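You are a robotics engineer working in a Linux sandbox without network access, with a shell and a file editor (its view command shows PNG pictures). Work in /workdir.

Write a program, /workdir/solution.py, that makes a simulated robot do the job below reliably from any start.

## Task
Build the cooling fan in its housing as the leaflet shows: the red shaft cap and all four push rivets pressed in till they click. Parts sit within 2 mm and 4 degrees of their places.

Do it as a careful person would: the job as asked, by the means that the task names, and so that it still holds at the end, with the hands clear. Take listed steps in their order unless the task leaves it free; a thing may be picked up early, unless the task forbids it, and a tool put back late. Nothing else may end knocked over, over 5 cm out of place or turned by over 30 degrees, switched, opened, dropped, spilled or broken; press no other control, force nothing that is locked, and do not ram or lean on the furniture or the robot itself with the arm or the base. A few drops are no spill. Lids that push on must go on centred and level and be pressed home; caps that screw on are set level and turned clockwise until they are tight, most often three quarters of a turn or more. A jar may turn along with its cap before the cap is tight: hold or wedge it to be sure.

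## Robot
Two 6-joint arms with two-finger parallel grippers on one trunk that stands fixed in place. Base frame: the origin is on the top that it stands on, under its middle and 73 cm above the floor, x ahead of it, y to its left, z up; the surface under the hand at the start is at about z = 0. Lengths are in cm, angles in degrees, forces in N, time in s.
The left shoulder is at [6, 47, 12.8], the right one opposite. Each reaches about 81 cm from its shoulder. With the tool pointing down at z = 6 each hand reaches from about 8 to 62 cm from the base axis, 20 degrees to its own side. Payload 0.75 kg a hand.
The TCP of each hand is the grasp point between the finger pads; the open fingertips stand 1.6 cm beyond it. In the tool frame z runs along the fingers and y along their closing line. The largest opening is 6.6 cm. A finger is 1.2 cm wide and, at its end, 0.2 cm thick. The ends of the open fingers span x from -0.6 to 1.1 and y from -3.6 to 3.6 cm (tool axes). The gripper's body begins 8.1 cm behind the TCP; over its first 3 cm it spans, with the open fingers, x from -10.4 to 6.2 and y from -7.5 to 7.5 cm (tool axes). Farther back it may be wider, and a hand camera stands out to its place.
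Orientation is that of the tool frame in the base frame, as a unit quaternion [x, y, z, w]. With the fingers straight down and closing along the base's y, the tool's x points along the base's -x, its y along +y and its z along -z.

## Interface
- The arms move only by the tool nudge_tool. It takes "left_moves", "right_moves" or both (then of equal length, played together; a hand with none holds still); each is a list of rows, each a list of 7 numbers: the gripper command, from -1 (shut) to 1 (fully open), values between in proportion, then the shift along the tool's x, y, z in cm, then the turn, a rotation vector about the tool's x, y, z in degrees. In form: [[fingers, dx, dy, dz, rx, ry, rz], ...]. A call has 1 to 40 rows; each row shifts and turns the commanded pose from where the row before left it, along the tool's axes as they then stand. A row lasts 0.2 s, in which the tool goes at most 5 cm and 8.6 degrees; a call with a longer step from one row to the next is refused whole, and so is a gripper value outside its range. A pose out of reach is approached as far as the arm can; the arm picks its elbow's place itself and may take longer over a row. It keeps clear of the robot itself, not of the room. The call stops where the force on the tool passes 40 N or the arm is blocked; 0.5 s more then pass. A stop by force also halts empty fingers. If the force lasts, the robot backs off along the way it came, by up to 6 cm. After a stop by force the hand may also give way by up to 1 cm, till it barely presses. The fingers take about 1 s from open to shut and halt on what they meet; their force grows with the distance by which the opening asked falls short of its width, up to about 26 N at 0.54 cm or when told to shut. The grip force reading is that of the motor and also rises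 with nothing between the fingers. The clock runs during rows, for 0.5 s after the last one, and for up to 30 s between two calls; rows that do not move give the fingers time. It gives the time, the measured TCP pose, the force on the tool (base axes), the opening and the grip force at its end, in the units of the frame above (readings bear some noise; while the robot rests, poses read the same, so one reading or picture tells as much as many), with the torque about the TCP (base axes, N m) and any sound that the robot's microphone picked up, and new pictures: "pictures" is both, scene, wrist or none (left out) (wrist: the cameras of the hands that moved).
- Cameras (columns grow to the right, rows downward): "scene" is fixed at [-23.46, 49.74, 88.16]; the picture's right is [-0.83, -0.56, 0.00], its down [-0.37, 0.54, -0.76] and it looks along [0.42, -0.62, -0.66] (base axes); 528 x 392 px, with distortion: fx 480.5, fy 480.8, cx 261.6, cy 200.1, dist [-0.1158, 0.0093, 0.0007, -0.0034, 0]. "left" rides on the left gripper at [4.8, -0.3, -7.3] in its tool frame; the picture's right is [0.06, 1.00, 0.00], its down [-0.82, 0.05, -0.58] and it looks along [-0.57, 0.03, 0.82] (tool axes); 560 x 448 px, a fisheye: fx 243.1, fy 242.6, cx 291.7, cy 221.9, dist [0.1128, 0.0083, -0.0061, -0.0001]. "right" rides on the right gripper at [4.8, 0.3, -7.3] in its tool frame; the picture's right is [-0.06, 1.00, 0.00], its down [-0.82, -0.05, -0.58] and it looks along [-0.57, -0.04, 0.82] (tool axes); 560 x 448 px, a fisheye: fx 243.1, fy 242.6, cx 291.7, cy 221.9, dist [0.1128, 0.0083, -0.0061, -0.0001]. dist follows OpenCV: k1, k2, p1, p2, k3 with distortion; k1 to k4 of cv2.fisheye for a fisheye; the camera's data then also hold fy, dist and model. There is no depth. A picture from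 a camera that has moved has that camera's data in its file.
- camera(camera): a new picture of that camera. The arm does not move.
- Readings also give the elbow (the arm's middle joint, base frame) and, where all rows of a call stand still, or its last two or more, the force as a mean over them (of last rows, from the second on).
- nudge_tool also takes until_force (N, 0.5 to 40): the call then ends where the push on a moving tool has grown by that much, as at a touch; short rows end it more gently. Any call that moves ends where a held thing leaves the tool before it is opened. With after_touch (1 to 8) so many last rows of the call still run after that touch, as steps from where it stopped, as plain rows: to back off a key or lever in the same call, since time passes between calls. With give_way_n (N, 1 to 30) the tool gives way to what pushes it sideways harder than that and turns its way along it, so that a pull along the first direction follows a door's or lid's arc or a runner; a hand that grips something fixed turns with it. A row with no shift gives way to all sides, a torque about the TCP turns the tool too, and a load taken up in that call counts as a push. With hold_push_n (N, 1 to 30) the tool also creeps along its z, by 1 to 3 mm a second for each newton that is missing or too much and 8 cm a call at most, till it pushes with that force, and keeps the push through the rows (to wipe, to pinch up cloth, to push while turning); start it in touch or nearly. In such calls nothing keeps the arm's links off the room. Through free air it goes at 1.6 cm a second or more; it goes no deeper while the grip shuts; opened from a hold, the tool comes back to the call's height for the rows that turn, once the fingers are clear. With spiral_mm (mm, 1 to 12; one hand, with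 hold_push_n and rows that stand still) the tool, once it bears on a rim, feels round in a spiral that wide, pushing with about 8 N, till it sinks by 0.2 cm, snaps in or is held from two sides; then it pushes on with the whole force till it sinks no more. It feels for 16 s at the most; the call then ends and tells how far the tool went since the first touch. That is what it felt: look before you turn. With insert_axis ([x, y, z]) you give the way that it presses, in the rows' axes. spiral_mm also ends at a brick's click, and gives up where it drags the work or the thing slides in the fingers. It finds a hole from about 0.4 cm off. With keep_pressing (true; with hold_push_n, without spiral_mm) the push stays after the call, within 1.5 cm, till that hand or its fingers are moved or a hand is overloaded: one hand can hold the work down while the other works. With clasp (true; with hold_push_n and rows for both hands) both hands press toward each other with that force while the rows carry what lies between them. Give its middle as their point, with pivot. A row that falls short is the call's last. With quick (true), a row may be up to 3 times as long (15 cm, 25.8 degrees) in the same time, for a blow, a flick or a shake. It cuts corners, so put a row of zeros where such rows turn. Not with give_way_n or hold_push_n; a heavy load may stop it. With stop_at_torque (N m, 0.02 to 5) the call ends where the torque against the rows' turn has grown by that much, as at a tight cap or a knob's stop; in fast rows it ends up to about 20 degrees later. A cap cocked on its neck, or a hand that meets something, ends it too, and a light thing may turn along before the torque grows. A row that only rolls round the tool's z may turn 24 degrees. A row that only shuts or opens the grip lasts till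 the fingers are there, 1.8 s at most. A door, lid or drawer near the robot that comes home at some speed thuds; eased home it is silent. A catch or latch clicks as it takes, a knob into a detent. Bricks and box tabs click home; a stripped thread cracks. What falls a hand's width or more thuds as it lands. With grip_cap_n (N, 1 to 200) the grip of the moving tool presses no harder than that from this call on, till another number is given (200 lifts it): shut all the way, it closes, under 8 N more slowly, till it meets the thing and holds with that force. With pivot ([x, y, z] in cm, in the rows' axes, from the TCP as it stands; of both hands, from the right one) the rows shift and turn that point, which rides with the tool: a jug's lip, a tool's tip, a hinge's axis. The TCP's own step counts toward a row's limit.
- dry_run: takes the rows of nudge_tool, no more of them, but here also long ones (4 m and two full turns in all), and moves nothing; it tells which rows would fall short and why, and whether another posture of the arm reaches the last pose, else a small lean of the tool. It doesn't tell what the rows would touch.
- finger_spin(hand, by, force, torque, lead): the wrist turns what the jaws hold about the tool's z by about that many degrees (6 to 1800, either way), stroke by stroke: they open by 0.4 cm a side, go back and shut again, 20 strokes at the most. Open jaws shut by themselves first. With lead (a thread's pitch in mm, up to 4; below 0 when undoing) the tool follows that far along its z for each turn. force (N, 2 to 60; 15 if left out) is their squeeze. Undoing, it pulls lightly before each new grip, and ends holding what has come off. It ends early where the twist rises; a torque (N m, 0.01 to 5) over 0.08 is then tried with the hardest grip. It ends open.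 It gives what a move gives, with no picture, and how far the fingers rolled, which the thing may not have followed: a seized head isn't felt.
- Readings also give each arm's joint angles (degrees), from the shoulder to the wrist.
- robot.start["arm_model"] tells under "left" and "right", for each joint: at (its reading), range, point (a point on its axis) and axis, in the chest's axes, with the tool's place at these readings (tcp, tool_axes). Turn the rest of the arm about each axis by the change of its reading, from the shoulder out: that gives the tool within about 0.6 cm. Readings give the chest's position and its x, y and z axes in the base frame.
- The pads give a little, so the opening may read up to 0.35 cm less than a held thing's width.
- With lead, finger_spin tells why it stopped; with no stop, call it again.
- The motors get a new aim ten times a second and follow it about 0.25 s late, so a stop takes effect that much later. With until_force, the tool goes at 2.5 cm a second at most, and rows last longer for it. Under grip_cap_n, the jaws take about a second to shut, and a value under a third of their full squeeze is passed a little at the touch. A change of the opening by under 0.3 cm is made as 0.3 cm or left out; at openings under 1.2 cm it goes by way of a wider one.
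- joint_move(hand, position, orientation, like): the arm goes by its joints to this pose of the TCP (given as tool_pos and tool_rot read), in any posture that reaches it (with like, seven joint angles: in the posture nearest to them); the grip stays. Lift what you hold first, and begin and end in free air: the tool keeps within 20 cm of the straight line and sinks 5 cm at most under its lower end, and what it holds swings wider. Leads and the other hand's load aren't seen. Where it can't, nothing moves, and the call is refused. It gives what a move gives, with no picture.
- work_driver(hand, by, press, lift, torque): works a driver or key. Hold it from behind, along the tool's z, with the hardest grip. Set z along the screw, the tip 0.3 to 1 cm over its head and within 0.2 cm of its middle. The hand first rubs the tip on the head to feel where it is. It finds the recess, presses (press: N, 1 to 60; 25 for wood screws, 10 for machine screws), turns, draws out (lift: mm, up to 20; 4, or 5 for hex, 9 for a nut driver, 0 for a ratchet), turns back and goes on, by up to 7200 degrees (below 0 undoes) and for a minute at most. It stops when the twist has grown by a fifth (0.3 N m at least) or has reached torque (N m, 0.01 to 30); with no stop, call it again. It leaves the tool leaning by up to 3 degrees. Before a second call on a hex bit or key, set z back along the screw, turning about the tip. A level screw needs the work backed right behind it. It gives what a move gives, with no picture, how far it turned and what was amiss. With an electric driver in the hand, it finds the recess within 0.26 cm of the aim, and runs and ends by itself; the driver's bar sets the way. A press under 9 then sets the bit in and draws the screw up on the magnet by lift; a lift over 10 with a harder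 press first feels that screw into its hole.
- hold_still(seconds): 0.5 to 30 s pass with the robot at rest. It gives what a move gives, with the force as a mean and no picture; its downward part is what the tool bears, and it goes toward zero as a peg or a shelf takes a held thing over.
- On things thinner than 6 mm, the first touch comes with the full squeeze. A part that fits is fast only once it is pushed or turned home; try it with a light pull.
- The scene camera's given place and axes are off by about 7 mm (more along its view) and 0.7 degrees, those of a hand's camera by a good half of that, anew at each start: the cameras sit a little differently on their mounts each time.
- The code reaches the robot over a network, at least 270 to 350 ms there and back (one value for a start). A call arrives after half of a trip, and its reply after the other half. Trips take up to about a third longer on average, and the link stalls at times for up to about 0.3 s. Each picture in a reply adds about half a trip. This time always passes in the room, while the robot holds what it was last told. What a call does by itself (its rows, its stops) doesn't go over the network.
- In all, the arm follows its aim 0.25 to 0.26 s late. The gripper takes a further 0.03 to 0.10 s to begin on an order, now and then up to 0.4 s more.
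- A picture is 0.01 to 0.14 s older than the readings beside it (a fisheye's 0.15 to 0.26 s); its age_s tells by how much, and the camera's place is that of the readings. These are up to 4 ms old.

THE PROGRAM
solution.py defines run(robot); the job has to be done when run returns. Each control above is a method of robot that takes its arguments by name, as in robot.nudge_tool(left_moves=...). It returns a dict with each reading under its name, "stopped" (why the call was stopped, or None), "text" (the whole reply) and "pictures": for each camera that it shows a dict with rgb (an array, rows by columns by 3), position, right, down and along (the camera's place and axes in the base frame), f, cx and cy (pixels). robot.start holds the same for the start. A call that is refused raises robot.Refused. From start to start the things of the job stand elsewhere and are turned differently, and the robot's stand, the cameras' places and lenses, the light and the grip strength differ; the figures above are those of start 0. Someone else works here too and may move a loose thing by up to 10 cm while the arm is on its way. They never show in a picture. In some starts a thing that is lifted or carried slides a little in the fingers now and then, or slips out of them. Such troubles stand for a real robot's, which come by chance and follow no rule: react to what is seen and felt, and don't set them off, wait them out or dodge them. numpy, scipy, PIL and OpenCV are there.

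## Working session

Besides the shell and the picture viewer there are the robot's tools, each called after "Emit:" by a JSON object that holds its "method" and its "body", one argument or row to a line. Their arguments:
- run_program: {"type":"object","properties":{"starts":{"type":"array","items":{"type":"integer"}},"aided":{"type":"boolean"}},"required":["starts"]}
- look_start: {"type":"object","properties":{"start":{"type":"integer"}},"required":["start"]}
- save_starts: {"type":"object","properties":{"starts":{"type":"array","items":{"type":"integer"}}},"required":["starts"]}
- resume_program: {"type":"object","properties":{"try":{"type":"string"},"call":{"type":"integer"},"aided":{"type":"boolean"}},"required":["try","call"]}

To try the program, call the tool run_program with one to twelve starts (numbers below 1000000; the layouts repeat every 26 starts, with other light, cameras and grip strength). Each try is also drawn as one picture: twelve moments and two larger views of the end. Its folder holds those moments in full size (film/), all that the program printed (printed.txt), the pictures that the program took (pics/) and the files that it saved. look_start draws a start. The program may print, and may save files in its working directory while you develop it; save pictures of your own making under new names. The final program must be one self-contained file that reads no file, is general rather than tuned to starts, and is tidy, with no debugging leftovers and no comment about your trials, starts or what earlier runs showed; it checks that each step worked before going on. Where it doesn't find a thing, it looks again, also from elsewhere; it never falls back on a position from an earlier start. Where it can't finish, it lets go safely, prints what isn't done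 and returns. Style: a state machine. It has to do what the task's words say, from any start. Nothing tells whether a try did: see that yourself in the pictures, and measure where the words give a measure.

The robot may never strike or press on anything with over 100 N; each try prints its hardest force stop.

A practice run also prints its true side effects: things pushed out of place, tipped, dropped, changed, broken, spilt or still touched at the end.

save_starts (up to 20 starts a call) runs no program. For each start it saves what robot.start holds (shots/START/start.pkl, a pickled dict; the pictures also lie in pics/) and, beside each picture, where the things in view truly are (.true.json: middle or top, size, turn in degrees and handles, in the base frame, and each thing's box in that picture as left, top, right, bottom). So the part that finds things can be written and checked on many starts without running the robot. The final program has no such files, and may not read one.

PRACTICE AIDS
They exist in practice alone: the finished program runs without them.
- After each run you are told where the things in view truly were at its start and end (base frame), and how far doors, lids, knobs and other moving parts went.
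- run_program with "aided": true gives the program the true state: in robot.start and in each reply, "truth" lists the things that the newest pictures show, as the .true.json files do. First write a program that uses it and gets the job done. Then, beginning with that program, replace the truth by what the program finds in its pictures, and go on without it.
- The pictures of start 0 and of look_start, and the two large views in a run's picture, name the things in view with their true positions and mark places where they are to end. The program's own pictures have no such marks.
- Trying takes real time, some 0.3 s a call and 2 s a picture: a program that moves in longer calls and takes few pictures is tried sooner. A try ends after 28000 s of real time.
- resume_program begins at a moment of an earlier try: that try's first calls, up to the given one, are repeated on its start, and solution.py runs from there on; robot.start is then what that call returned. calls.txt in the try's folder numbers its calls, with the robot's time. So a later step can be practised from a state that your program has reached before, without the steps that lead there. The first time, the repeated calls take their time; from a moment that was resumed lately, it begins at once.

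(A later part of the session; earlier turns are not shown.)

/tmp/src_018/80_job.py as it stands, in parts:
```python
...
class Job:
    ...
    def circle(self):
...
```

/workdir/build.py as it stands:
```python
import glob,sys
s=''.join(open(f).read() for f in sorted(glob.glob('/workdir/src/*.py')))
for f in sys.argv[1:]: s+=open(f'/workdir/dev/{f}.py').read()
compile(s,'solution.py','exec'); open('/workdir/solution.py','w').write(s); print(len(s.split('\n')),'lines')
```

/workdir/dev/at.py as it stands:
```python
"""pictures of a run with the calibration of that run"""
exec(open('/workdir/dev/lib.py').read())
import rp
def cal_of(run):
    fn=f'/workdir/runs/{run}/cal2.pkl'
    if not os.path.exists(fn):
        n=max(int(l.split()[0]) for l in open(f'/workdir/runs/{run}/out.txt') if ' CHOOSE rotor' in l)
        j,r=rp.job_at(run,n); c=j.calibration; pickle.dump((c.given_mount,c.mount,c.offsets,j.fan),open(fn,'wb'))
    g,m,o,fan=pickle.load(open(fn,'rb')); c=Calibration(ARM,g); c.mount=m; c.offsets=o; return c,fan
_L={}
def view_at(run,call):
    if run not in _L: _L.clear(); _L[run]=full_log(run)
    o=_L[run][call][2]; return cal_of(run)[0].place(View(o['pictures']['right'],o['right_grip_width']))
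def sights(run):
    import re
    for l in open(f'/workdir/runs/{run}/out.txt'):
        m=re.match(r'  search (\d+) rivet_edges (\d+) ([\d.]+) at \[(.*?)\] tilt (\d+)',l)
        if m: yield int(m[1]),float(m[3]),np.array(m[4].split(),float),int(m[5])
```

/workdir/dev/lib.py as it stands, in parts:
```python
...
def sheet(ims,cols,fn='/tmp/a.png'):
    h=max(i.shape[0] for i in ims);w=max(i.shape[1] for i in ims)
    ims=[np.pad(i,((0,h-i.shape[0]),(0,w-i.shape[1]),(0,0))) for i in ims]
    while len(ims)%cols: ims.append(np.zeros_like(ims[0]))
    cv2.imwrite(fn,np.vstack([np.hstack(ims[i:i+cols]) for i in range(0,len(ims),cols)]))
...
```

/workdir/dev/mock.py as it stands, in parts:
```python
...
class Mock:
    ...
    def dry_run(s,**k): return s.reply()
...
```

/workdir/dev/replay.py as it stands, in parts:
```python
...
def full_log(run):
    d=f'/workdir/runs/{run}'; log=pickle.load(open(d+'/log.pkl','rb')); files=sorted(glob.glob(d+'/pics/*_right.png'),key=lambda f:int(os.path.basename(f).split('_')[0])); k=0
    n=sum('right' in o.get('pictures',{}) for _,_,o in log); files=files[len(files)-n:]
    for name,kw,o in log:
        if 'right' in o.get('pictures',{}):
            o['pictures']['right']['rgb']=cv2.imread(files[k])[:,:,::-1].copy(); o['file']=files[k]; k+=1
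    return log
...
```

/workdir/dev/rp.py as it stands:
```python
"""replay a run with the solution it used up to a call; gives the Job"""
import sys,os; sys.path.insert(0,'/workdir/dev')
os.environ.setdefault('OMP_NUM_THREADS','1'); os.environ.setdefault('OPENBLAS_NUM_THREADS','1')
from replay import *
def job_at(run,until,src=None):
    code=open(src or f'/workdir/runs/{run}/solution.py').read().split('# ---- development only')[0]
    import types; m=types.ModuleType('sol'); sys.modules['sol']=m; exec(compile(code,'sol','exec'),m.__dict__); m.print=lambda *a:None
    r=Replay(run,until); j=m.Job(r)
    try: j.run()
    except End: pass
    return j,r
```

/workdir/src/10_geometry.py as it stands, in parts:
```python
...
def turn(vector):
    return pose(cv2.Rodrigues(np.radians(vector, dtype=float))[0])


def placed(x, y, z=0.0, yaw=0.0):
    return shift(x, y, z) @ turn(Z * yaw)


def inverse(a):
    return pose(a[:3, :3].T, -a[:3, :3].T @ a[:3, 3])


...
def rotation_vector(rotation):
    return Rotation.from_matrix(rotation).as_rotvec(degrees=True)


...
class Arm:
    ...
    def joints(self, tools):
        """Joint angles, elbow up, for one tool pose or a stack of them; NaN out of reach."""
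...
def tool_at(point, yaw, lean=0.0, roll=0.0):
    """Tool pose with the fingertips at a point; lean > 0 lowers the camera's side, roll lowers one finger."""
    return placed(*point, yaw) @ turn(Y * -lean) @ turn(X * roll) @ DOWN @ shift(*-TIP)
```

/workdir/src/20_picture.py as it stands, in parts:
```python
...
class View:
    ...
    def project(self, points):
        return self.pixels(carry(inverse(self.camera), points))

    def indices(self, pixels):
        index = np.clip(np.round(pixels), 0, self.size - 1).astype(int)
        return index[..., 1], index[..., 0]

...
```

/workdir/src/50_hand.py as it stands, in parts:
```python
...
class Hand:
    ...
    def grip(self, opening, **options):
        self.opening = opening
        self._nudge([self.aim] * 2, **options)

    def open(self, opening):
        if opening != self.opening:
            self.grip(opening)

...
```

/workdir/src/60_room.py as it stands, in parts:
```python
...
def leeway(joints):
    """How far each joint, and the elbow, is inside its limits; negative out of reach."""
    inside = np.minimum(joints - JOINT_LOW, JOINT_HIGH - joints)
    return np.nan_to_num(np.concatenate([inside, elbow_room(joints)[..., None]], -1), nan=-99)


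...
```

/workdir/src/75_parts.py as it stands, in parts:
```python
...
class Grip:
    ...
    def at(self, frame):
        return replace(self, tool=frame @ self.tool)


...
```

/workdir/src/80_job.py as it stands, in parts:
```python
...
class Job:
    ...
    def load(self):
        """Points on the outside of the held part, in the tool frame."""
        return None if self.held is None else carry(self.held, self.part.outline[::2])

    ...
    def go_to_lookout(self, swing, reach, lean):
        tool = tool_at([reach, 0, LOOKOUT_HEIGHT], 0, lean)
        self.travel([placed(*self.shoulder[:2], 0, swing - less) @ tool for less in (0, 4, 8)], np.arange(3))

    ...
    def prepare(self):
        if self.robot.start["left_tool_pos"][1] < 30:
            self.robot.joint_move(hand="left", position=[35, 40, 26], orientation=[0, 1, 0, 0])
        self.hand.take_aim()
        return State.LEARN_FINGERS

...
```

View /workdir/runs/025_start12/film.png

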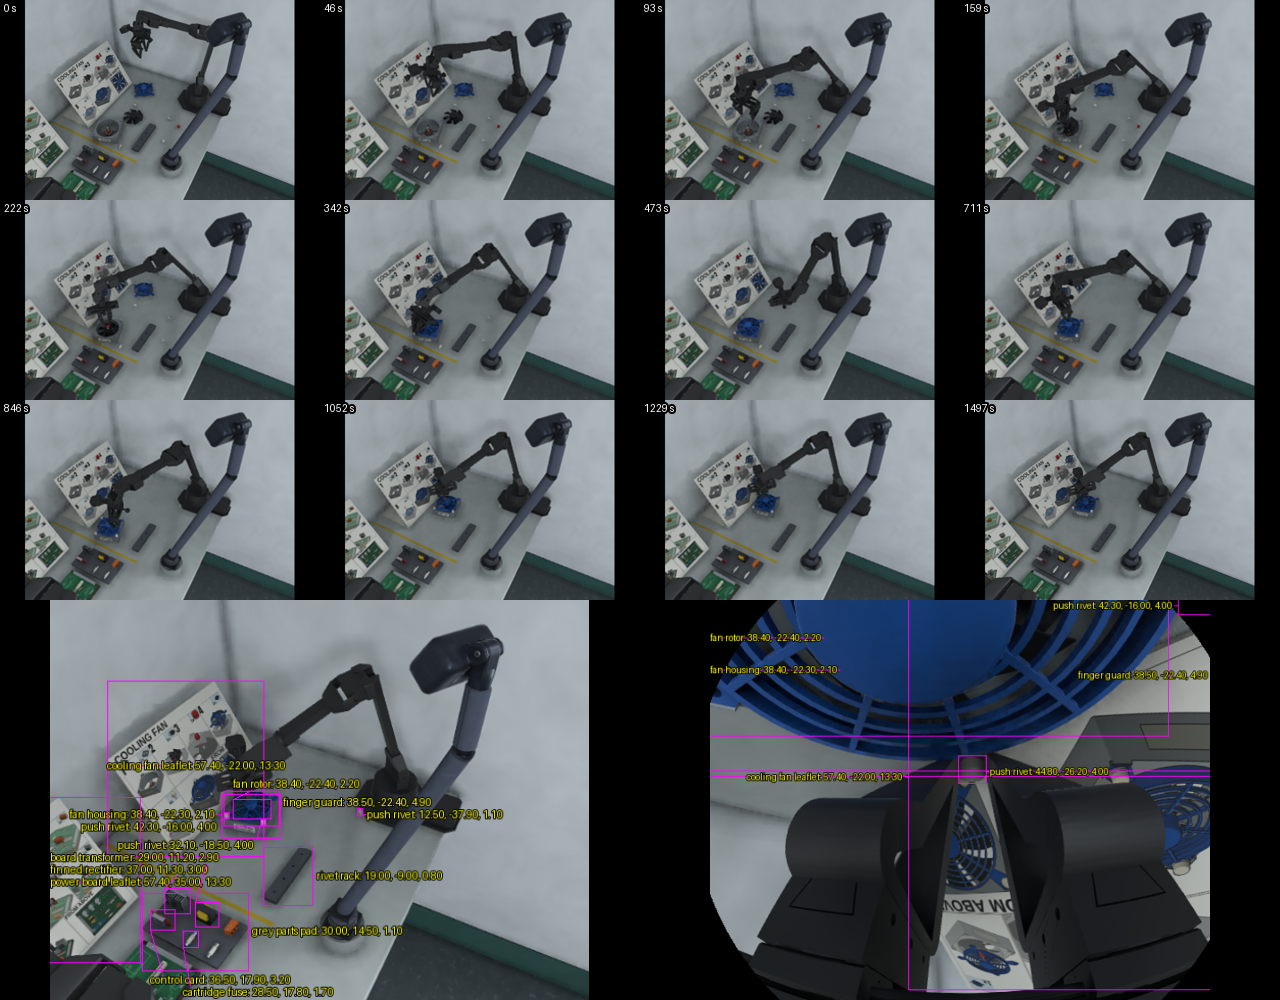

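```bash
cd /workdir && sed -n '252,410p' runs/025_start12/out.txt | sed 's/  */ /g; s/\[ /[/g' | grep -v "^ T fan rotor\|^ T shaft\|^ T finger\|^ lower\|^ bear\|^ settled\|dry_run" | cut -c1-150
```

```text
286 APPROACH push rivet t=462
 go 288 [56. 13. 134. -72. 56. 142.] cost 0.00/0.00 miss [0.01 -0.11 0.04]
288 GRASP push rivet t=471
 down 296 [-0.04 -0.06 0.01] [2.7, 3.1, -4.1]
 grip 297 1.15 33.3
 T push rivet 38.1 -30.1 3.7 -114.0 90 [2.8, 4.6]
299 CARRY push rivet t=484
 HEARD 301 CARRY thud
 !! TROUBLE 301 stopped in row 23 (right hand): the held thing left the tool; the comm | width 0.0 | ['heard: thud', 'stopped in row 23 (right hand): 
 T push rivet 12.5 -37.9 1.1 -95.0 180 [0.0, 2.1]
301 RECOVER push rivet t=491
 grip 302 0.0 25.8
303 SEEK push rivet t=493
 fan True (array([37.03, -4.54]), 17)
 hunt 325 lead [-6.06 0.06] cpu 25
 fit 247 0.75 [-10. 5.26 0.67] tilt 90 
 fit 223 0.73 [3.32 6.61 4.69] tilt 5 fitted
 fit 143 0.50 [1.38 6.36 4.27] tilt 35 
 fit 119 0.43 [-0.37 7.78 0.56] tilt 90 
 true [6.56 -3.47 4. ] 0 [-10.14 5.71 0.7 ] 90 [3.47 6.56 4. ] 0
 T push rivet 39.9 2.7 4.0 -108.0 0 [2.9, 5.0]
325 CHOOSE push rivet t=540
325 APPROACH push rivet t=540
 go 328 [67. 37. 67. 2. 76. -49.] cost 0.21/0.21 miss [-0.18 -0.12 0.66]
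 search 329 rivet_edges 43 0.74 at [26.84 1.13 0.75] tilt 90 d [-0.08 -0.03 0.08] flat
329 APPROACH push rivet t=573
 go 331 [67. 37. 67. 2. 76. -49.] cost 0.07/0.07 miss [-0.08 -0.06 0.54]
331 GRASP push rivet t=576
 grip 338 1.33 33.0
 T push rivet 26.2 1.6 3.5 -167.0 90 [2.7, 4.2]
340 SET_DOWN push rivet t=587
 go 342 [43. 23. 97. 2. 61. -49.] cost 0.46/0.46 miss [-0.06 -0.06 -0.3 ]
 T push rivet 37.6 -16.8 0.7 171.0 90 [-0.1, 1.4]
348 CHOOSE push rivet t=600
348 APPROACH push rivet t=600
 go 351 [43. 22. 96. 2. 63. -49.] cost 0.03/0.03 miss [-0.06 -0.09 -0.05]
 search 352 rivet_edges 43 0.75 at [37.96 -17.48 0.7 ] tilt 90 d [-0.12 0.05 0.05] flat
352 APPROACH push rivet t=604
 go 354 [23. 16. 128. 92. 44. -130.] cost 0.00/0.00 miss [-0.06 0.23 0.08]
354 GRASP push rivet t=609
 grip 361 1.18 33.1
 T push rivet 37.8 -16.8 3.8 169.0 90 [3.0, 4.6]
363 CARRY push rivet t=621
 go 365 [72. 19. 98. -36. 43. -106.] cost 0.48/0.48 miss [-0.03 -0.15 -0.03]
 T push rivet 29.8 -0.9 7.3 -141.0 0 [6.2, 8.3]
365 ALIGN push rivet t=629
 held 366 ['36 0.78'] [0. -0.03 0. -0. 0. -0. ] w 1.18
 fit_fan 366 152 0.73 [-0.05 -0.03 -0.08 -0.08 -0.12 0.07]
 held 371 ['36 0.78'] [0. 0.01 0. -0. -0. -0. ] w 1.18
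 fit_fan 371 154 0.74 [0.02 -0. -0.11 -0.05 -0.08 0.01]
 T push rivet 29.8 -0.8 5.3 -141.0 1 [4.2, 6.3]
377 INSERT push rivet t=644
 T fan housing 36.5 -4.0 2.1 -161.0 0 [0.0, 4.2]
 T push rivet 29.9 -0.7 4.1 -141.0 1 [3.0, 5.1]
382 PRESS push rivet t=650
 HEARD 386 PRESS snap
386 RELEASE push rivet t=657
 opened 387 [0.04 -0.2 0. ] [-0.27 0.01 -0.69] [1.2, 3.3, 18.8]
 aimed 388 [-0.01 0.02 0.03] [-0.02 0.1 0.36] [0.5, 0.9, 0.7]
 aimed 390 [0.03 0.02 0.05] [-0.01 -0.15 0.12] [0.4, 0.4, -1.7]
 opened 391 [-0.03 -0.04 -0.02] [0.04 0.16 -0.22] [-0.1, -0.1, -0.7]
 T push rivet 39.5 2.6 4.0 -105.0 0 [2.9, 5.0]
 T push rivet 29.6 -1.1 4.0 -141.0 0 [2.9, 5.0]
391 CHECK push rivet t=663
 fit_fan 392 163 0.68 [-0.14 -0.16 -0.09 -0.1 -0.1 2.39]
 search 392 head_edges 40 0.83 at [30.13 -1.61 4.44] d [-0. -0.05 0.5 0.07 0.15 0. ]
392 CHOOSE push rivet t=664
392 SURVEY push rivet t=664
 fan True (array([36.85, -4.7 ]), 20)
418 REVISIT push rivet t=706
 fan True (array([36.86, -4.68]), 20)
432 MAP push rivet t=752
 found rotor []
 found finger guard []
 found shaft cap []
 found push rivet ['12.6 -38.2 -147/90 0.71']
 boards ['54.8 34.0', '54.3 -22.6'] boxes ['31.5 36.7 10.8 7.8', '31.5 36.7 9.8 6.8', '30.8 14.1 6.4 10.4', '30.8 14.1 5.3 9.4', '19.6 -9.2 9.0 1.8']
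432 CHOOSE push rivet t=752
432 APPROACH push rivet t=752
 slide None cost inf
432 CHOOSE push rivet t=752
432 SEEK push rivet t=752
 fan True (array([36.9 , -4.74]), 20)
 hunt 454 lead [-0.04 0.06] cpu 24
 fit 237 0.86 [6.65 -3.11 4.78] tilt 2 fitted
 fit 251 0.85 [3.13 6.7 4.74] tilt 1 fitted
 fit 216 0.78 [-6.7 3.19 4.71] tilt 1 fitted
 fit 142 0.52 [6.36 -1.37 4.05] tilt 17 
 true [3.12 6.79 4. ] 0 [6.69 -3.02 4. ] 0 [-6.79 3.12 4. ] 0
454 CHOOSE push rivet t=820
454 SEEK push rivet t=820
 hunt 475 lead [-42.9 11.04] cpu 27
 fit 197 0.59 [-50.94 7.01 0.66] tilt 90 
 fit 188 0.51 [-32.85 4.98 0.49] tilt 180 
 fit 234 0.51 [-50.12 2.01 0.64] tilt 90 
 true
475 CHOOSE push rivet t=868
475 APPROACH push rivet t=868
 slide None cost inf
475 CHOOSE push rivet t=868
475 SEEK push rivet t=868
 fan True (array([36.82, -4.73]), 20)
 hunt 499 lead [-5.47 7.73] cpu 26
 fit 255 0.94 [-6.64 3.25 4.91] tilt 3 fitted
 fit 251 0.89 [3.1 6.74 4.9 ] tilt 1 fitted
 fit 124 0.71 [6.06 -2.4 5.11] tilt 53 
 fit 126 0.50 [6.22 -1.23 5.11] tilt 142 
 true [3.11 6.79 4. ] 0 [-6.79 3.11 4. ] 0
499 CHOOSE push rivet t=965
499 APPROACH push rivet t=965
 go 502 [46. 42. 51. 2. 87. 80.] cost 3.04/3.04 miss [0.39 -0.03 0.38]
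 search 503 rivet_edges 31 0.69 at [43.67 -7.92 4.85] tilt 52 d [0.53 -0.53 0.01] 
503 APPROACH push rivet t=998
 go 505 [46. 41. 53. 2. 86. 93.] cost 1.15/1.15 miss [0.17 0.02 -0.29]
505 GRASP push rivet t=1001
 grip 514 1.15 33.2
 T fan housing 36.6 -4.6 3.3 -161.0 9 [0.0, 6.5]
 T push rivet 39.7 2.2 4.7 -107.0 9 [3.5, 5.8]
 T push rivet 43.1 -7.6 6.1 158.0 8 [5.0, 7.3]
 T push rivet 29.8 -1.3 4.1 -143.0 9 [3.0, 5.3]
516 SET_DOWN push rivet t=1015
 go 520 [42. 18. 106. -37. 57. 108.] cost 0.62/0.62 miss [0.39 0.13 2.01]
 !! TROUBLE 521 stopped in row 7 (right hand): the force on the tool passed its limit | width 1.18 | ['stops so far: 1, the hardest at 42 N', 'stopped
 T fan housing 38.2 -22.4 2.1 -167.0 0 [0.0, 4.2]
 T push rivet 42.1 -16.1 4.0 -113.0 0 [2.9, 5.0]
 T push rivet 44.5 -26.3 4.0 152.0 1 [2.9, 5.0]
 T push rivet 31.9 -18.4 4.0 -149.0 0 [2.9, 5.0]
521 RECOVER push rivet t=1023
 grip 522 1.18 33.1
```

```bash
cd /workdir && cat src/60_room.py; ls runs/025_start12/pics | sed -n '1,200p' | tr '\n' ' ' | cut -c1-300; python - <<'E'
import pickle
L=pickle.load(open('/workdir/runs/025_start12/log.pkl','rb'))
for n in range(392,420):
    o=L[n][2]
    if o.get('pictures'): print(n,o['right_tool_pos'],[t['centre'] for t in o['truth'] if 'rivet'==t['name'][-5:] and t['centre'][2]<2])
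E
```

```text
# ---------------------------------------------------------------------------
# Keeping clear of things, and choosing poses that the arm can take
# ---------------------------------------------------------------------------

JOINT_LOW = np.array([-20.0, -60.0, 36.0, -165.0, 18.0, -168.0])
JOINT_HIGH = np.array([76.0, 66.0, 165.0, 165.0, 120.0, 168.0])
OPEN_ARM = np.array([30.0, 4.0, 83.0])      # the first three joints with the wrist high over the middle of the table
SIDE_ROOM = 10.5                            # the arm keeps within this much to the right of its shoulder


class Solid:
    """A prism that reaches down from its top; its plan is a rectangle with rounded corners, and maybe a bore."""

    def __init__(self, where, half_x, half_y, top, rounding=0.0, bore=None):
        self.where = where
        self.to_local = inverse(where)
        self.core = np.array([half_x, half_y]) - rounding
        self.top = top
        self.rounding = rounding
        self.bore = bore

    def corners(self):
        half_x, half_y = self.core + self.rounding
        return carry(self.where, lattice([-half_x, half_x], [-half_y, half_y], [0, self.top]))

    def distance(self, points):
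        local = carry(self.to_local, points)
        x, y, up = np.abs(local[..., 0]) - self.core[0], np.abs(local[..., 1]) - self.core[1], local[..., 2] - self.top
        aside = np.hypot(np.maximum(x, 0), np.maximum(y, 0)) + np.minimum(np.maximum(x, y), 0) - self.rounding
        if self.bore is not None:
            aside = np.maximum(aside, self.bore - np.hypot(local[..., 0], local[..., 1]))
        return np.hypot(np.maximum(aside, 0), np.maximum(up, 0)) + np.minimum(np.maximum(aside, up), 0)

    def blocks(self, eyes, points):
        """Whether it hides the points from the eyes."""
        start = carry(self.to_local, points)
        ray, half = carry(self.to_local, eyes) - start + 1e-9, self.core + 0.7 * self.rounding
        low, high = (np.r_[-half, -100] - start) / ray, (np.r_[half, self.top] - start) / ray
        enter, leave = np.minimum(low, high).max(-1), np.maximum(low, high).min(-1)
        hidden = np.maximum(enter, 0) < np.minimum(leave, 1)
        if self.bore is not None:
            hidden &= (enter > 0) | (np.linalg.norm((start + ray * leave[..., None])[..., :2], axis=-1) > self.bore)
        return hidden


def post(where, radius, top):
    return Solid(where, radius, radius, top, radius)


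CLUTTER = Solid(np.eye(4), 500, 500, 3.2)   # stands for loose things that may have been moved


def lattice(xs, ys, zs):
    return np.stack(np.meshgrid(xs, ys, zs), -1).reshape(-1, 3)


def hand_points(opening):
    """Points on the outside of the fingers, the gripper's body and the wrist, in the tool frame."""
    fingers = [lattice([TIP[0] - TIP_HALF_WIDTH - 0.352 * back, TIP[0], TIP[0] + TIP_HALF_WIDTH + 0.2 * back],
                       np.array([-1, 1]) * (opening / 2 + TIP_THICKNESS + 0.443 * back), [TIP[2] - back])
               for back in (0, 0.6, 1.3, 2.2, 3.3, 4.6, 6.2, 8.0)]
    return np.vstack([*fingers, lattice([-3.5, 3.0], np.linspace(-7.5, 7.5, 7), [-8.1, -11]),
                      lattice([6.2], [-2, 0, 2], [-8.1, -11]), lattice([-7, -10.4], [-2.5, 0, 2.5], [-9.4, -13]),
                      lattice([-3.5, 3.5], [-3.5, 3.5], [-15, -19, -23])])


def clearance(tools, opening, solids, load=None):
    """Room, beyond a margin that grows toward the wrist, between the hand at each pose and the solids."""
    points = hand_points(opening)
    margins = np.minimum(0.1 + 0.09 * (TIP[2] - points[:, 2]), 1.2)
    if load is not None:
        points, margins = np.vstack([points, load]), np.r_[margins, np.zeros(len(load))]
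    placed_points = points @ np.swapaxes(tools[:, :3, :3], 1, 2) + tools[:, None, :3, 3]
    return np.min([(solid.distance(placed_points) - margins).min(1) for solid in solids], axis=0)


def elbow_room(joints):
    """How far the upper arm, when it leans back, stays inside the room at the side."""
    swing, lean = np.radians(joints[..., 0]), np.radians(joints[..., 1])
    return SIDE_ROOM + UPPER_ARM[2] * np.sin(lean) * np.sin(swing) - 3 * np.abs(np.sin(swing)) - 4 * np.cos(swing)


def leeway(joints):
    """How far each joint, and the elbow, is inside its limits; negative out of reach."""
    inside = np.minimum(joints - JOINT_LOW, JOINT_HIGH - joints)
    return np.nan_to_num(np.concatenate([inside, elbow_room(joints)[..., None]], -1), nan=-99)


def strain(joints):
    """Cost of postures, rising toward the limits and the stretched arm and wrist; infinite beyond them."""
    inside = leeway(joints)
    cost = (np.maximum(1 - inside / [3, 8, 25, 20, 22, 25, 2], 0) ** 2).sum(-1) + 0.2 * (joints[..., 5] / 180) ** 2
    return np.where(inside.min(-1) < 0, np.inf, cost)


def awkwardness(calibration, tools, opening, solids, wanted, load=None):
    """Cost of tool poses: the arm's strain, and how far they fall short of the room wanted."""
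    cost = strain(calibration.joints(tools))
    possible = np.isfinite(cost)
    if possible.any():
        room = clearance(tools[possible], opening, solids, load)
        cost[possible] += np.where(room < -0.25, np.inf, 4 * np.maximum(1 - room / wanted, 0) ** 3)
    return cost


def raised(calibration, joints, level, pull):
    """The posture with the fingertips at least at a level, drawn toward the middle of the arm's reach."""
    tool = calibration.tool(joints)
    rise = max(level - carry(tool, TIP)[2], 0)
    outward = (carry(tool, -WRIST_TO_TCP * Z) - calibration.arm.shoulder) * [1, 1, 0]
    drawn = unit(outward) * np.clip(36 - np.linalg.norm(outward), -pull * rise, pull * rise)
    return calibration.joints(shift(*drawn + Z * rise) @ tool)


def routes(calibration, start, end, opening, solids, load, widening):
    """Paths of joint readings, lowest first, whose room from the solids widens at this rate from their two ends."""
    for level, pull in ((0, 0), (6, 0), (9, 0), (9, 0.8), (12, 0), (12, 0.8), (16, 0.8), (21, 0.8), (26, 0.8)):
        corners = np.array([start, raised(calibration, start, level, pull), raised(calibration, end, level, pull), end])
        if leeway(corners[1:3]).min() < min(leeway(start).min() - 1, -4):
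            continue
        path = np.vstack([np.linspace(a, b, int(np.abs(b - a).max() / 2) + 2) for a, b in zip(corners, corners[1:])])
        tools = np.array([calibration.tool(joints) for joints in path])
        room, places = clearance(tools, opening, solids, load), tools[:, :3, 3]
        needed = [room[k] - 0.15 + widening * np.linalg.norm(places - places[k], axis=1) for k in (0, -1)]
        elbow = elbow_room(path)
        if (room >= np.minimum(np.min(needed, axis=0), 1.5)).all() and elbow.min() >= min(elbow[0], 0) - 0.3:
            yield corners[np.r_[False, np.abs(np.diff(corners, axis=0)).max(1) > 1e-6] | [False, False, False, True]]
000_left.json 000_left.png 000_right.json 000_right.png 000_scene.json 000_scene.png 006_right.json 006_right.png 008_right.json 008_right.png 011_right.json 011_right.png 013_right.json 013_right.png 017_right.json 017_right.png 021_right.json 021_right.png 025_right.json 025_right.png 028_right.js
392 [28.83, -2.11, 8.33] [[12.5, -37.9, 1.1]]
397 [30.03, -41.21, 23.55] [[12.5, -37.9, 1.1]]
400 [19.04, -26.18, 23.54] [[12.5, -37.9, 1.1]]
403 [18.11, -14.39, 23.77] [[12.5, -37.9, 1.1]]
406 [32.81, -24.64, 23.77] [[12.5, -37.9, 1.1]]
409 [40.84, -42.2, 23.81] [[12.5, -37.9, 1.1]]
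412 [47.08, -29.98, 23.92] [[12.5, -37.9, 1.1]]
415 [36.15, -14.16, 23.87] [[12.5, -37.9, 1.1]]
418 [21.56, -5.32, 23.81] [[12.5, -37.9, 1.1]]
```

```bash
cd /workdir && cat > /tmp/basepl.py <<'E'
exec(open('/workdir/dev/at.py').read())
run='025_start12'
V=[view_at(run,n) for n in (397,400,403)]
xs=np.arange(-8,24,.08); ys=np.arange(-60,-28,.08)
ims=[]
for v in V[:2]:
    G=np.stack(np.meshgrid(xs[::-1],ys[::-1],indexing='ij'),-1); G=np.concatenate([G,np.zeros(G.shape[:2]+(1,))],-1)
    px=v.project(G).astype(np.float32); im=cv2.remap(v.rgb[:,:,::-1].copy(),px[...,0],px[...,1],cv2.INTER_CUBIC); im=(255*(im/255.)**.6).astype(np.uint8)
    c=(int((ys[-1]+47)/.08),int((xs[-1]-6)/.08))
    for r in (9,11): cv2.circle(im,c,int(r/.08),(0,255,255),1)
    ims.append(im)
ims+= [(255*(v.rgb[:,:,::-1]/255.)**.6).astype(np.uint8) for v in V[:2]]
sheet(ims,2,'/workdir/pics/a.png')
E
python /tmp/basepl.py
```

```text
(no output)
```

View /workdir/pics/a.png

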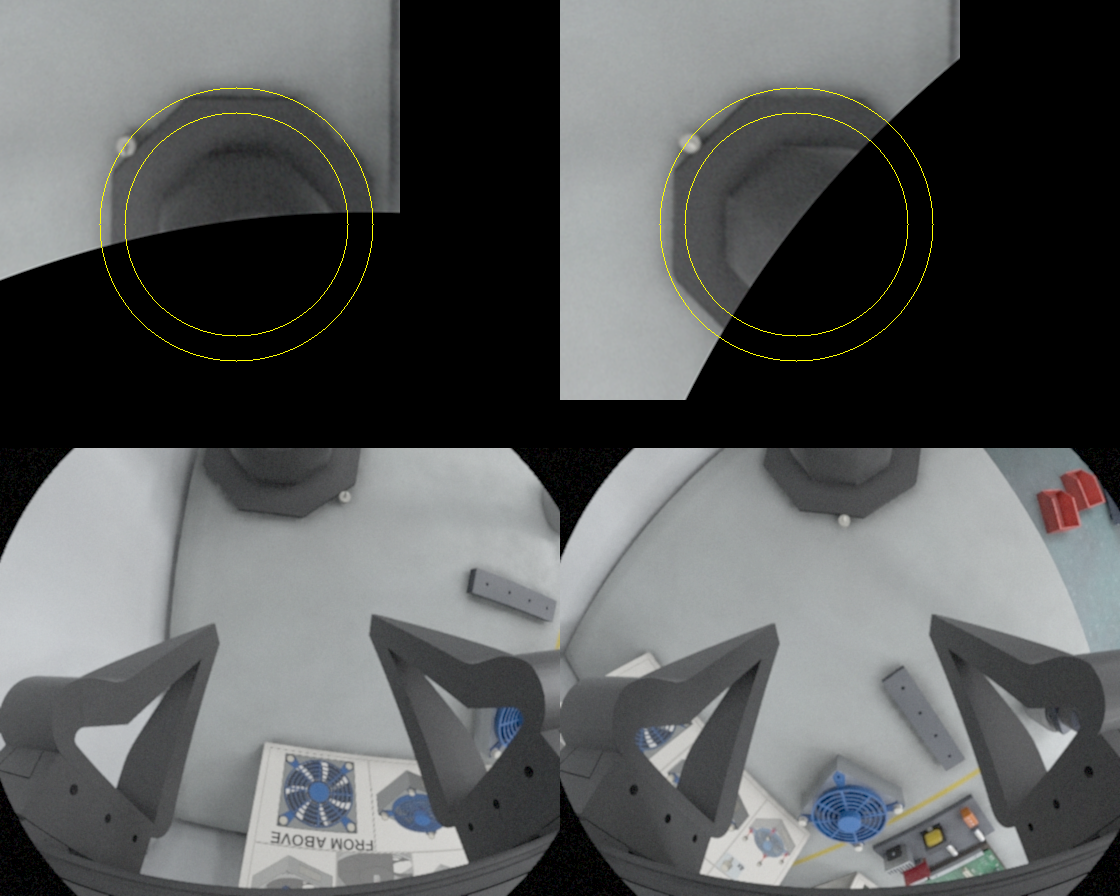

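```bash
cd /workdir && cat > /tmp/basepl.py <<'E'
exec(open('/workdir/dev/at.py').read())
run='025_start12'; L=full_log(run)
ims=[]; cand=[]
for n,(a,k,o) in enumerate(L[:520]):
    if 'right' in o.get('pictures',{}) and o['right_grip_width']>6:
        v=view_at(run,n); p=np.array([[6,-47,2.],[16,-47,0],[6,-37,0],[6,-47,8]])
        if (~v.blind[v.indices(v.project(p))]).all():
            e=v.camera[:3,3]-[6,-47,0]; cand.append((np.degrees(np.arctan2(e[2],np.hypot(*e[:2]))),np.linalg.norm(e),n))
print(np.array(sorted(cand)).round(0).tolist())
def octo(ap,z): 
    a=np.radians(22.5+45*np.arange(9)); P=np.c_[6+ap/np.cos(np.pi/8)*np.cos(a),-47+ap/np.cos(np.pi/8)*np.sin(a),0*a+z]; return P
for _,_,n in sorted(cand)[:4]:
    v=view_at(run,n); sc=3
    im=cv2.resize((255*(v.rgb[:,:,::-1]/255.)**.5).astype(np.uint8),None,fx=sc,fy=sc,interpolation=cv2.INTER_CUBIC)
    for ap,z,c in ((10.1,0,(0,255,255)),(10.1,1.2,(0,255,0)),(5.5,1.2,(0,0,255)),(5.5,7,(255,0,0))):
        for u in (v.project(octo(ap,z))+.5)*sc: cv2.circle(im,tuple(u.astype(int)),2,c,-1)
    c=((v.project(np.array([8,-45,3.]))+.5)*sc).astype(int); im=np.pad(im,((250,250),(250,250),(0,0))); ims.append(im[c[1]+50:c[1]+450,c[0]:c[0]+500])
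sheet(ims,2,'/workdir/pics/a.png')
E
python /tmp/basepl.py
```

```text
[[19.0, 60.0, 322.0], [20.0, 58.0, 439.0], [20.0, 60.0, 41.0], [20.0, 60.0, 51.0]]
```

View /workdir/pics/a.png

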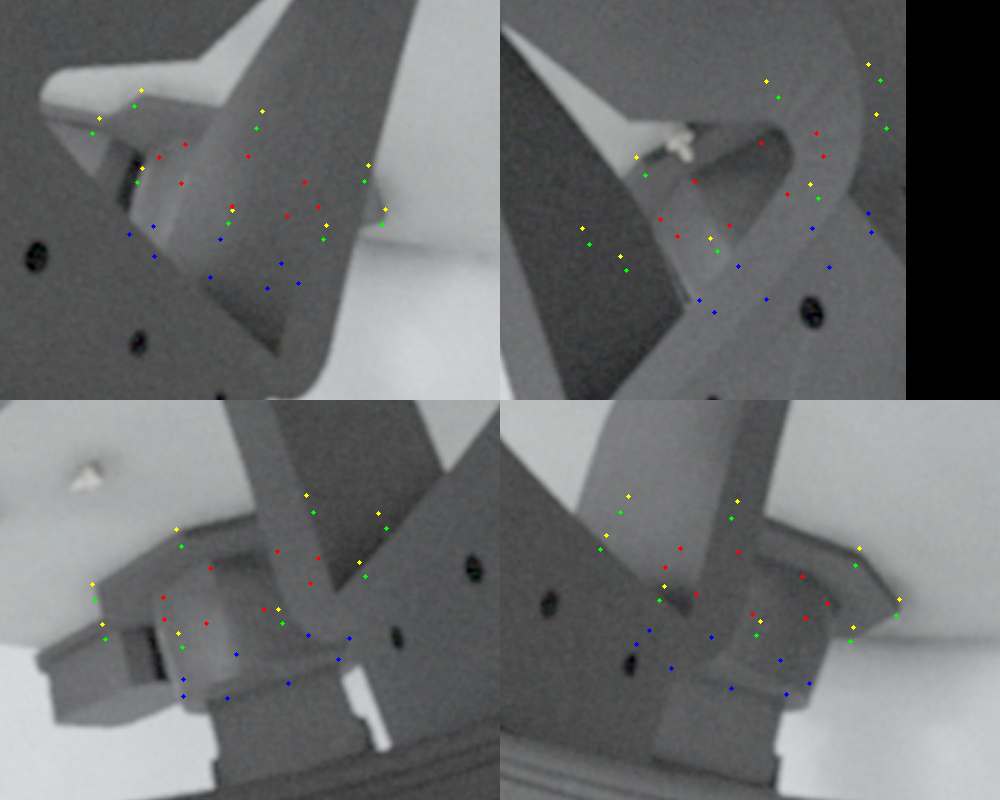

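```bash
cd /workdir && cat > dev/probe_base.py <<'E'


def run(robot):
    job = Job(robot); job.prepare(); hand = job.hand
    job.go_to_lookout(45, 27, -22); hand.grip(2.4)
    out = []
    for swing in (10, 45):
      for yaw in (0, 180, 90):
        for r in (11.0, 12.0, 13.5):
            line = ''
            for lean in (0, 10, 20, 30, 40, 50):
                best = None
                for roll, ln, yw in ([(0, lean, yaw), (0, -lean, yaw)] if yaw != 90 else [(lean, 0, 90), (-lean, 0, 90)]):
                    tool = placed(*job.shoulder[:2], 0, swing) @ tool_at([r, 0, 0.5], yw, ln, roll)
                    if (tool[:2, 2] @ turn(Z * swing)[:2, 0]) <= 1e-6: best = tool
                q = job.calibration.joints(best)
                if np.isnan(q).any(): line += ' nan'; continue
                step = inverse(hand.arm.tool(hand.aim)) @ best
                o = robot.dry_run(right_moves=[[2 * 2.4 / 6.6 - 1, *step[:3, 3].tolist(), *rotation_vector(step[:3, :3]).tolist()]])
                short = 'fall short' in o['text']
                line += ' %s%s' % ('X' if short else 'ok', '' if leeway(q).min() > 0 else '(j%d)' % leeway(q).argmin())
                if short: out.append('%d %d %.1f %d %s %s' % (swing, yaw, r, lean, q.round(), o['text'][:260]))
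            print(swing, yaw, r, line)
    open('out.txt', 'w').write('\n'.join(out))
E
python build.py probe_base; grep -n "def tool_at" -A8 src/10_geometry.py
```

```text
2156 lines
158:def tool_at(point, yaw, lean=0.0, roll=0.0):
159-    """Tool pose with the fingertips at a point; lean > 0 lowers the camera's side, roll lowers one finger."""
160-    return placed(*point, yaw) @ turn(Y * -lean) @ turn(X * roll) @ DOWN @ shift(*-TIP)
```

Emit:
{"method": "run_program", "body": {
  "starts": [0],
  "aided": true
}}

```text
start 0: the program ran to its end; ended at 48 s after 112 calls; force stops 0; side effects: none; picture: runs/026_start0/film.png
truly, at the start (base frame, cm): fan housing middle [29.7, -3.3, 2.1], turned 82.0 degrees; fan rotor middle [37.2, -20.0, 1.2], turned -90.0 degrees; finger guard middle [31.7, -41.8, 1.4], turned -52.0 degrees; shaft cap middle [10.5, -9.7, 0.6], turned 146.0 degrees; push rivet middle [24.3, -21.1, 0.7], turned -47.0 degrees; push rivet middle [19.6, 4.3, 0.7], turned -92.0 degrees; push rivet middle [39.9, -8.2, 0.7], turned -178.0 degrees; push rivet middle [14.9, -23.2, 0.7], turned -159.0 degrees; pink parts pad middle [30.0, 55.5, 0.6], turned -90.0 degrees; power board leaflet middle [57.4, 35.0, 13.3], turned -90.0 degrees; control card middle [36.5, 17.9, 3.2], turned 180.0 degrees; cartridge fuse middle [28.5, 17.8, 1.7], turned -90.0 degrees; cartridge fuse middle [22.5, 17.8, 1.7], turned -90.0 degrees; grey parts pad middle [30.0, 14.5, 1.1], turned -90.0 degrees; finned rectifier middle [37.0, 11.3, 3.0], turned 0.0 degrees; cooling fan leaflet middle [56.9, -22.8, 13.3], turned -91.0 degrees
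truly, at the end (base frame, cm): fan housing middle [29.7, -3.3, 2.1], turned 82.0 degrees; fan rotor middle [37.2, -20.0, 1.2], turned -90.0 degrees; finger guard middle [31.7, -41.8, 1.4], turned -52.0 degrees; shaft cap middle [10.5, -9.7, 0.6], turned 146.0 degrees; push rivet middle [24.3, -21.1, 0.7], turned -47.0 degrees; push rivet middle [19.6, 4.3, 0.7], turned -92.0 degrees; push rivet middle [39.9, -8.2, 0.7], turned -178.0 degrees; push rivet middle [14.9, -23.2, 0.7], turned -159.0 degrees; pink parts pad middle [30.0, 55.5, 0.6], turned -90.0 degrees; power board leaflet middle [57.4, 35.0, 13.3], turned -90.0 degrees; rivet rack middle [19.0, -9.0, 0.8], turned -90.0 degrees; control card middle [36.5, 17.9, 3.2], turned 180.0 degrees; cooling fan leaflet middle [56.9, -22.8, 13.3], turned -91.0 degrees; cartridge fuse middle [28.5, 17.8, 1.7], turned -90.0 degrees; cartridge fuse middle [22.5, 17.8, 1.7], turned -90.0 degrees; grey parts pad middle [30.0, 14.5, 1.1], turned -90.0 degrees
10 0 11.0  X X X ok ok ok
10 0 12.0  X X ok ok ok ok
10 0 13.5  X ok ok ok ok ok
10 180 11.0  X(j5) X(j5) X(j5) X(j5) X(j5) X(j5)
10 180 12.0  X(j5) X(j5) X(j5) X(j5) X(j5) X(j5)
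10 180 13.5  X(j5) X(j5) X(j5) X(j5) X(j5) X(j5)
10 90 11.0  X X X X X X
10 90 12.0  X X X X ok ok
10 90 13.5  X X ok ok ok ok
45 0 11.0  X(j6) X(j6) X X ok ok
45 0 12.0  X(j6) X(j6) ok ok ok ok
45 0 13.5  X(j6) ok(j6) ok ok ok ok
45 180 11.0  X(j5) X(j5) X(j5) X(j5) X(j5) X(j5)
45 180 12.0  X(j5) X(j5) X(j5) X(j5) X(j5) X(j5)
45 180 13.5  X(j5) X(j5) X(j5) X(j5) X(j5) X(j5)
45 90 11.0  X(j6) X(j6) X X X X
45 90 12.0  X(j6) X(j6) X X X ok
45 90 13.5  X(j6) X(j6) ok ok ok ok
```

```bash
cd /workdir && grep -v "^.. 180" runs/026_start0/out.txt | sed 's/  */ /g' | cut -c1-230 | head -24
```

```text
10 0 11.0 0 [ 10. -35. 163. -0. 51. 0.] right hand would fall short: row 1 (row 1: the arm would meet the robot's body; short by 4.0 cm and 5.0 degrees; no clear posture reaches the last pose from here)
10 0 11.0 10 [ 10. -23. 158. 0. 56. 0.] right hand would fall short: row 1 (row 1: the arm would meet the robot's body; short by 2.8 cm and 3.0 degrees; no clear posture reaches the last pose from here)
10 0 11.0 20 [ 10. -13. 152. 0. 61. 0.] right hand would fall short: row 1 (row 1: the arm would meet the robot's body; short by 2.0 cm and 2.0 degrees; no clear posture reaches the last pose from here; it does with the tool turne
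10 0 12.0 0 [ 10. -32. 162. 0. 50. -0.] right hand would fall short: row 1 (row 1: the arm would meet the robot's body; short by 2.9 cm and 4.0 degrees; no clear posture reaches the last pose from here; it does with the tool turne
10 0 12.0 10 [ 10. -21. 156. 0. 55. 0.] right hand would fall short: row 1 (row 1: the arm would meet the robot's body; short by 1.7 cm and 2.0 degrees; no clear posture reaches the last pose from here; it does with the tool turne
10 0 13.5 0 [ 10. -27. 159. 0. 48. -0.] right hand would fall short: row 1 (row 1: the arm would meet the robot's body; short by 1.0 cm and 1.0 degrees; no clear posture reaches the last pose from here; it does with the tool turne
10 90 11.0 0 [ 12. -35. 164. 0. 52. -88.] right hand would fall short: row 1 (row 1: the arm would meet the robot's body; short by 7.1 cm and 14.0 degrees; no clear posture reaches the last pose from here)
10 90 11.0 10 [ 11. -24. 158. 0. 56. -89.] right hand would fall short: row 1 (row 1: the arm would meet the robot's body; short by 6.4 cm and 12.0 degrees; no clear posture reaches the last pose from here)
10 90 11.0 20 [ 11. -14. 153. 0. 61. -89.] right hand would fall short: row 1 (row 1: the arm would meet the robot's body; short by 5.5 cm and 11.0 degrees; no clear posture reaches the last pose from here)
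10 90 11.0 30 [ 11. -4. 147. 0. 67. -89.] right hand would fall short: row 1 (row 1: the arm would meet the robot's body; short by 4.6 cm and 10.0 degrees; no clear posture reaches the last pose from here)
10 90 11.0 40 [ 11. 5. 142. 0. 73. -90.] right hand would fall short: row 1 (row 1: the arm would meet the robot's body; short by 4.3 cm and 9.0 degrees; no clear posture reaches the last pose from here)
10 90 11.0 50 [ 11. 14. 137. 0. 79. -90.] right hand would fall short: row 1 (row 1: the arm would meet the robot's body; short by 4.0 cm and 10.0 degrees; no clear posture reaches the last pose from here; it does with the tool tu
10 90 12.0 0 [ 11. -32. 162. 0. 50. -89.] right hand would fall short: row 1 (row 1: the arm would meet the robot's body; short by 6.0 cm and 12.0 degrees; no clear posture reaches the last pose from here)
10 90 12.0 10 [ 11. -22. 156. 0. 55. -89.] right hand would fall short: row 1 (row 1: the arm would meet the robot's body; short by 5.0 cm and 10.0 degrees; no clear posture reaches the last pose from here)
10 90 12.0 20 [ 11. -12. 151. 0. 61. -89.] right hand would fall short: row 1 (row 1: the arm would meet the robot's body; short by 3.4 cm and 7.0 degrees; no clear posture reaches the last pose from here)
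10 90 12.0 30 [ 11. -3. 145. 0. 67. -89.] right hand would fall short: row 1 (row 1: the arm would meet the robot's body; short by 1.4 cm and 3.0 degrees; no clear posture reaches the last pose from here; it does with the tool tur
10 90 13.5 0 [ 11. -28. 160. 0. 48. -89.] right hand would fall short: row 1 (row 1: the arm would meet the robot's body; short by 4.2 cm and 9.0 degrees; no clear posture reaches the last pose from here; it does with the tool tur
10 90 13.5 10 [ 11. -18. 154. 0. 55. -89.] right hand would fall short: row 1 (row 1: the arm would meet the robot's body; short by 1.4 cm and 3.0 degrees; no clear posture reaches the last pose from here; it does with the tool tu
45 0 11.0 0 [ 45. -35. 163. -0. 51. 0.] right hand would fall short: row 1 (row 1: the arm would meet the robot's body; short by 3.3 cm and 3.0 degrees; no clear posture reaches the last pose from here)
45 0 11.0 10 [ 45. -23. 158. -0. 56. 0.] right hand would fall short: row 1 (row 1: the arm would meet the robot's body; short by 2.4 cm and 1.0 degrees; no clear posture reaches the last pose from here)
45 0 11.0 20 [ 45. -13. 152. -0. 61. -0.] right hand would fall short: row 1 (row 1: the arm would meet the robot's body; short by 1.6 cm and 0.0 degrees; no clear posture reaches the last pose from here)
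45 0 11.0 30 [ 45. -4. 147. 0. 67. -0.] right hand would fall short: row 1 (row 1: the arm would meet the robot's body; short by 0.6 cm and 0.0 degrees; no clear posture reaches the last pose from here; it does with the tool turne
45 0 12.0 0 [ 45. -32. 162. -0. 50. 0.] right hand would fall short: row 1 (row 1: the arm would meet the robot's body; short by 2.5 cm and 2.0 degrees; no clear posture reaches the last pose from here)
45 0 12.0 10 [ 45. -21. 156. -0. 55. 0.] right hand would fall short: row 1 (row 1: the arm would meet the robot's body; short by 1.4 cm and 1.0 degrees; no clear posture reaches the last pose from here; it does with the tool turn
```

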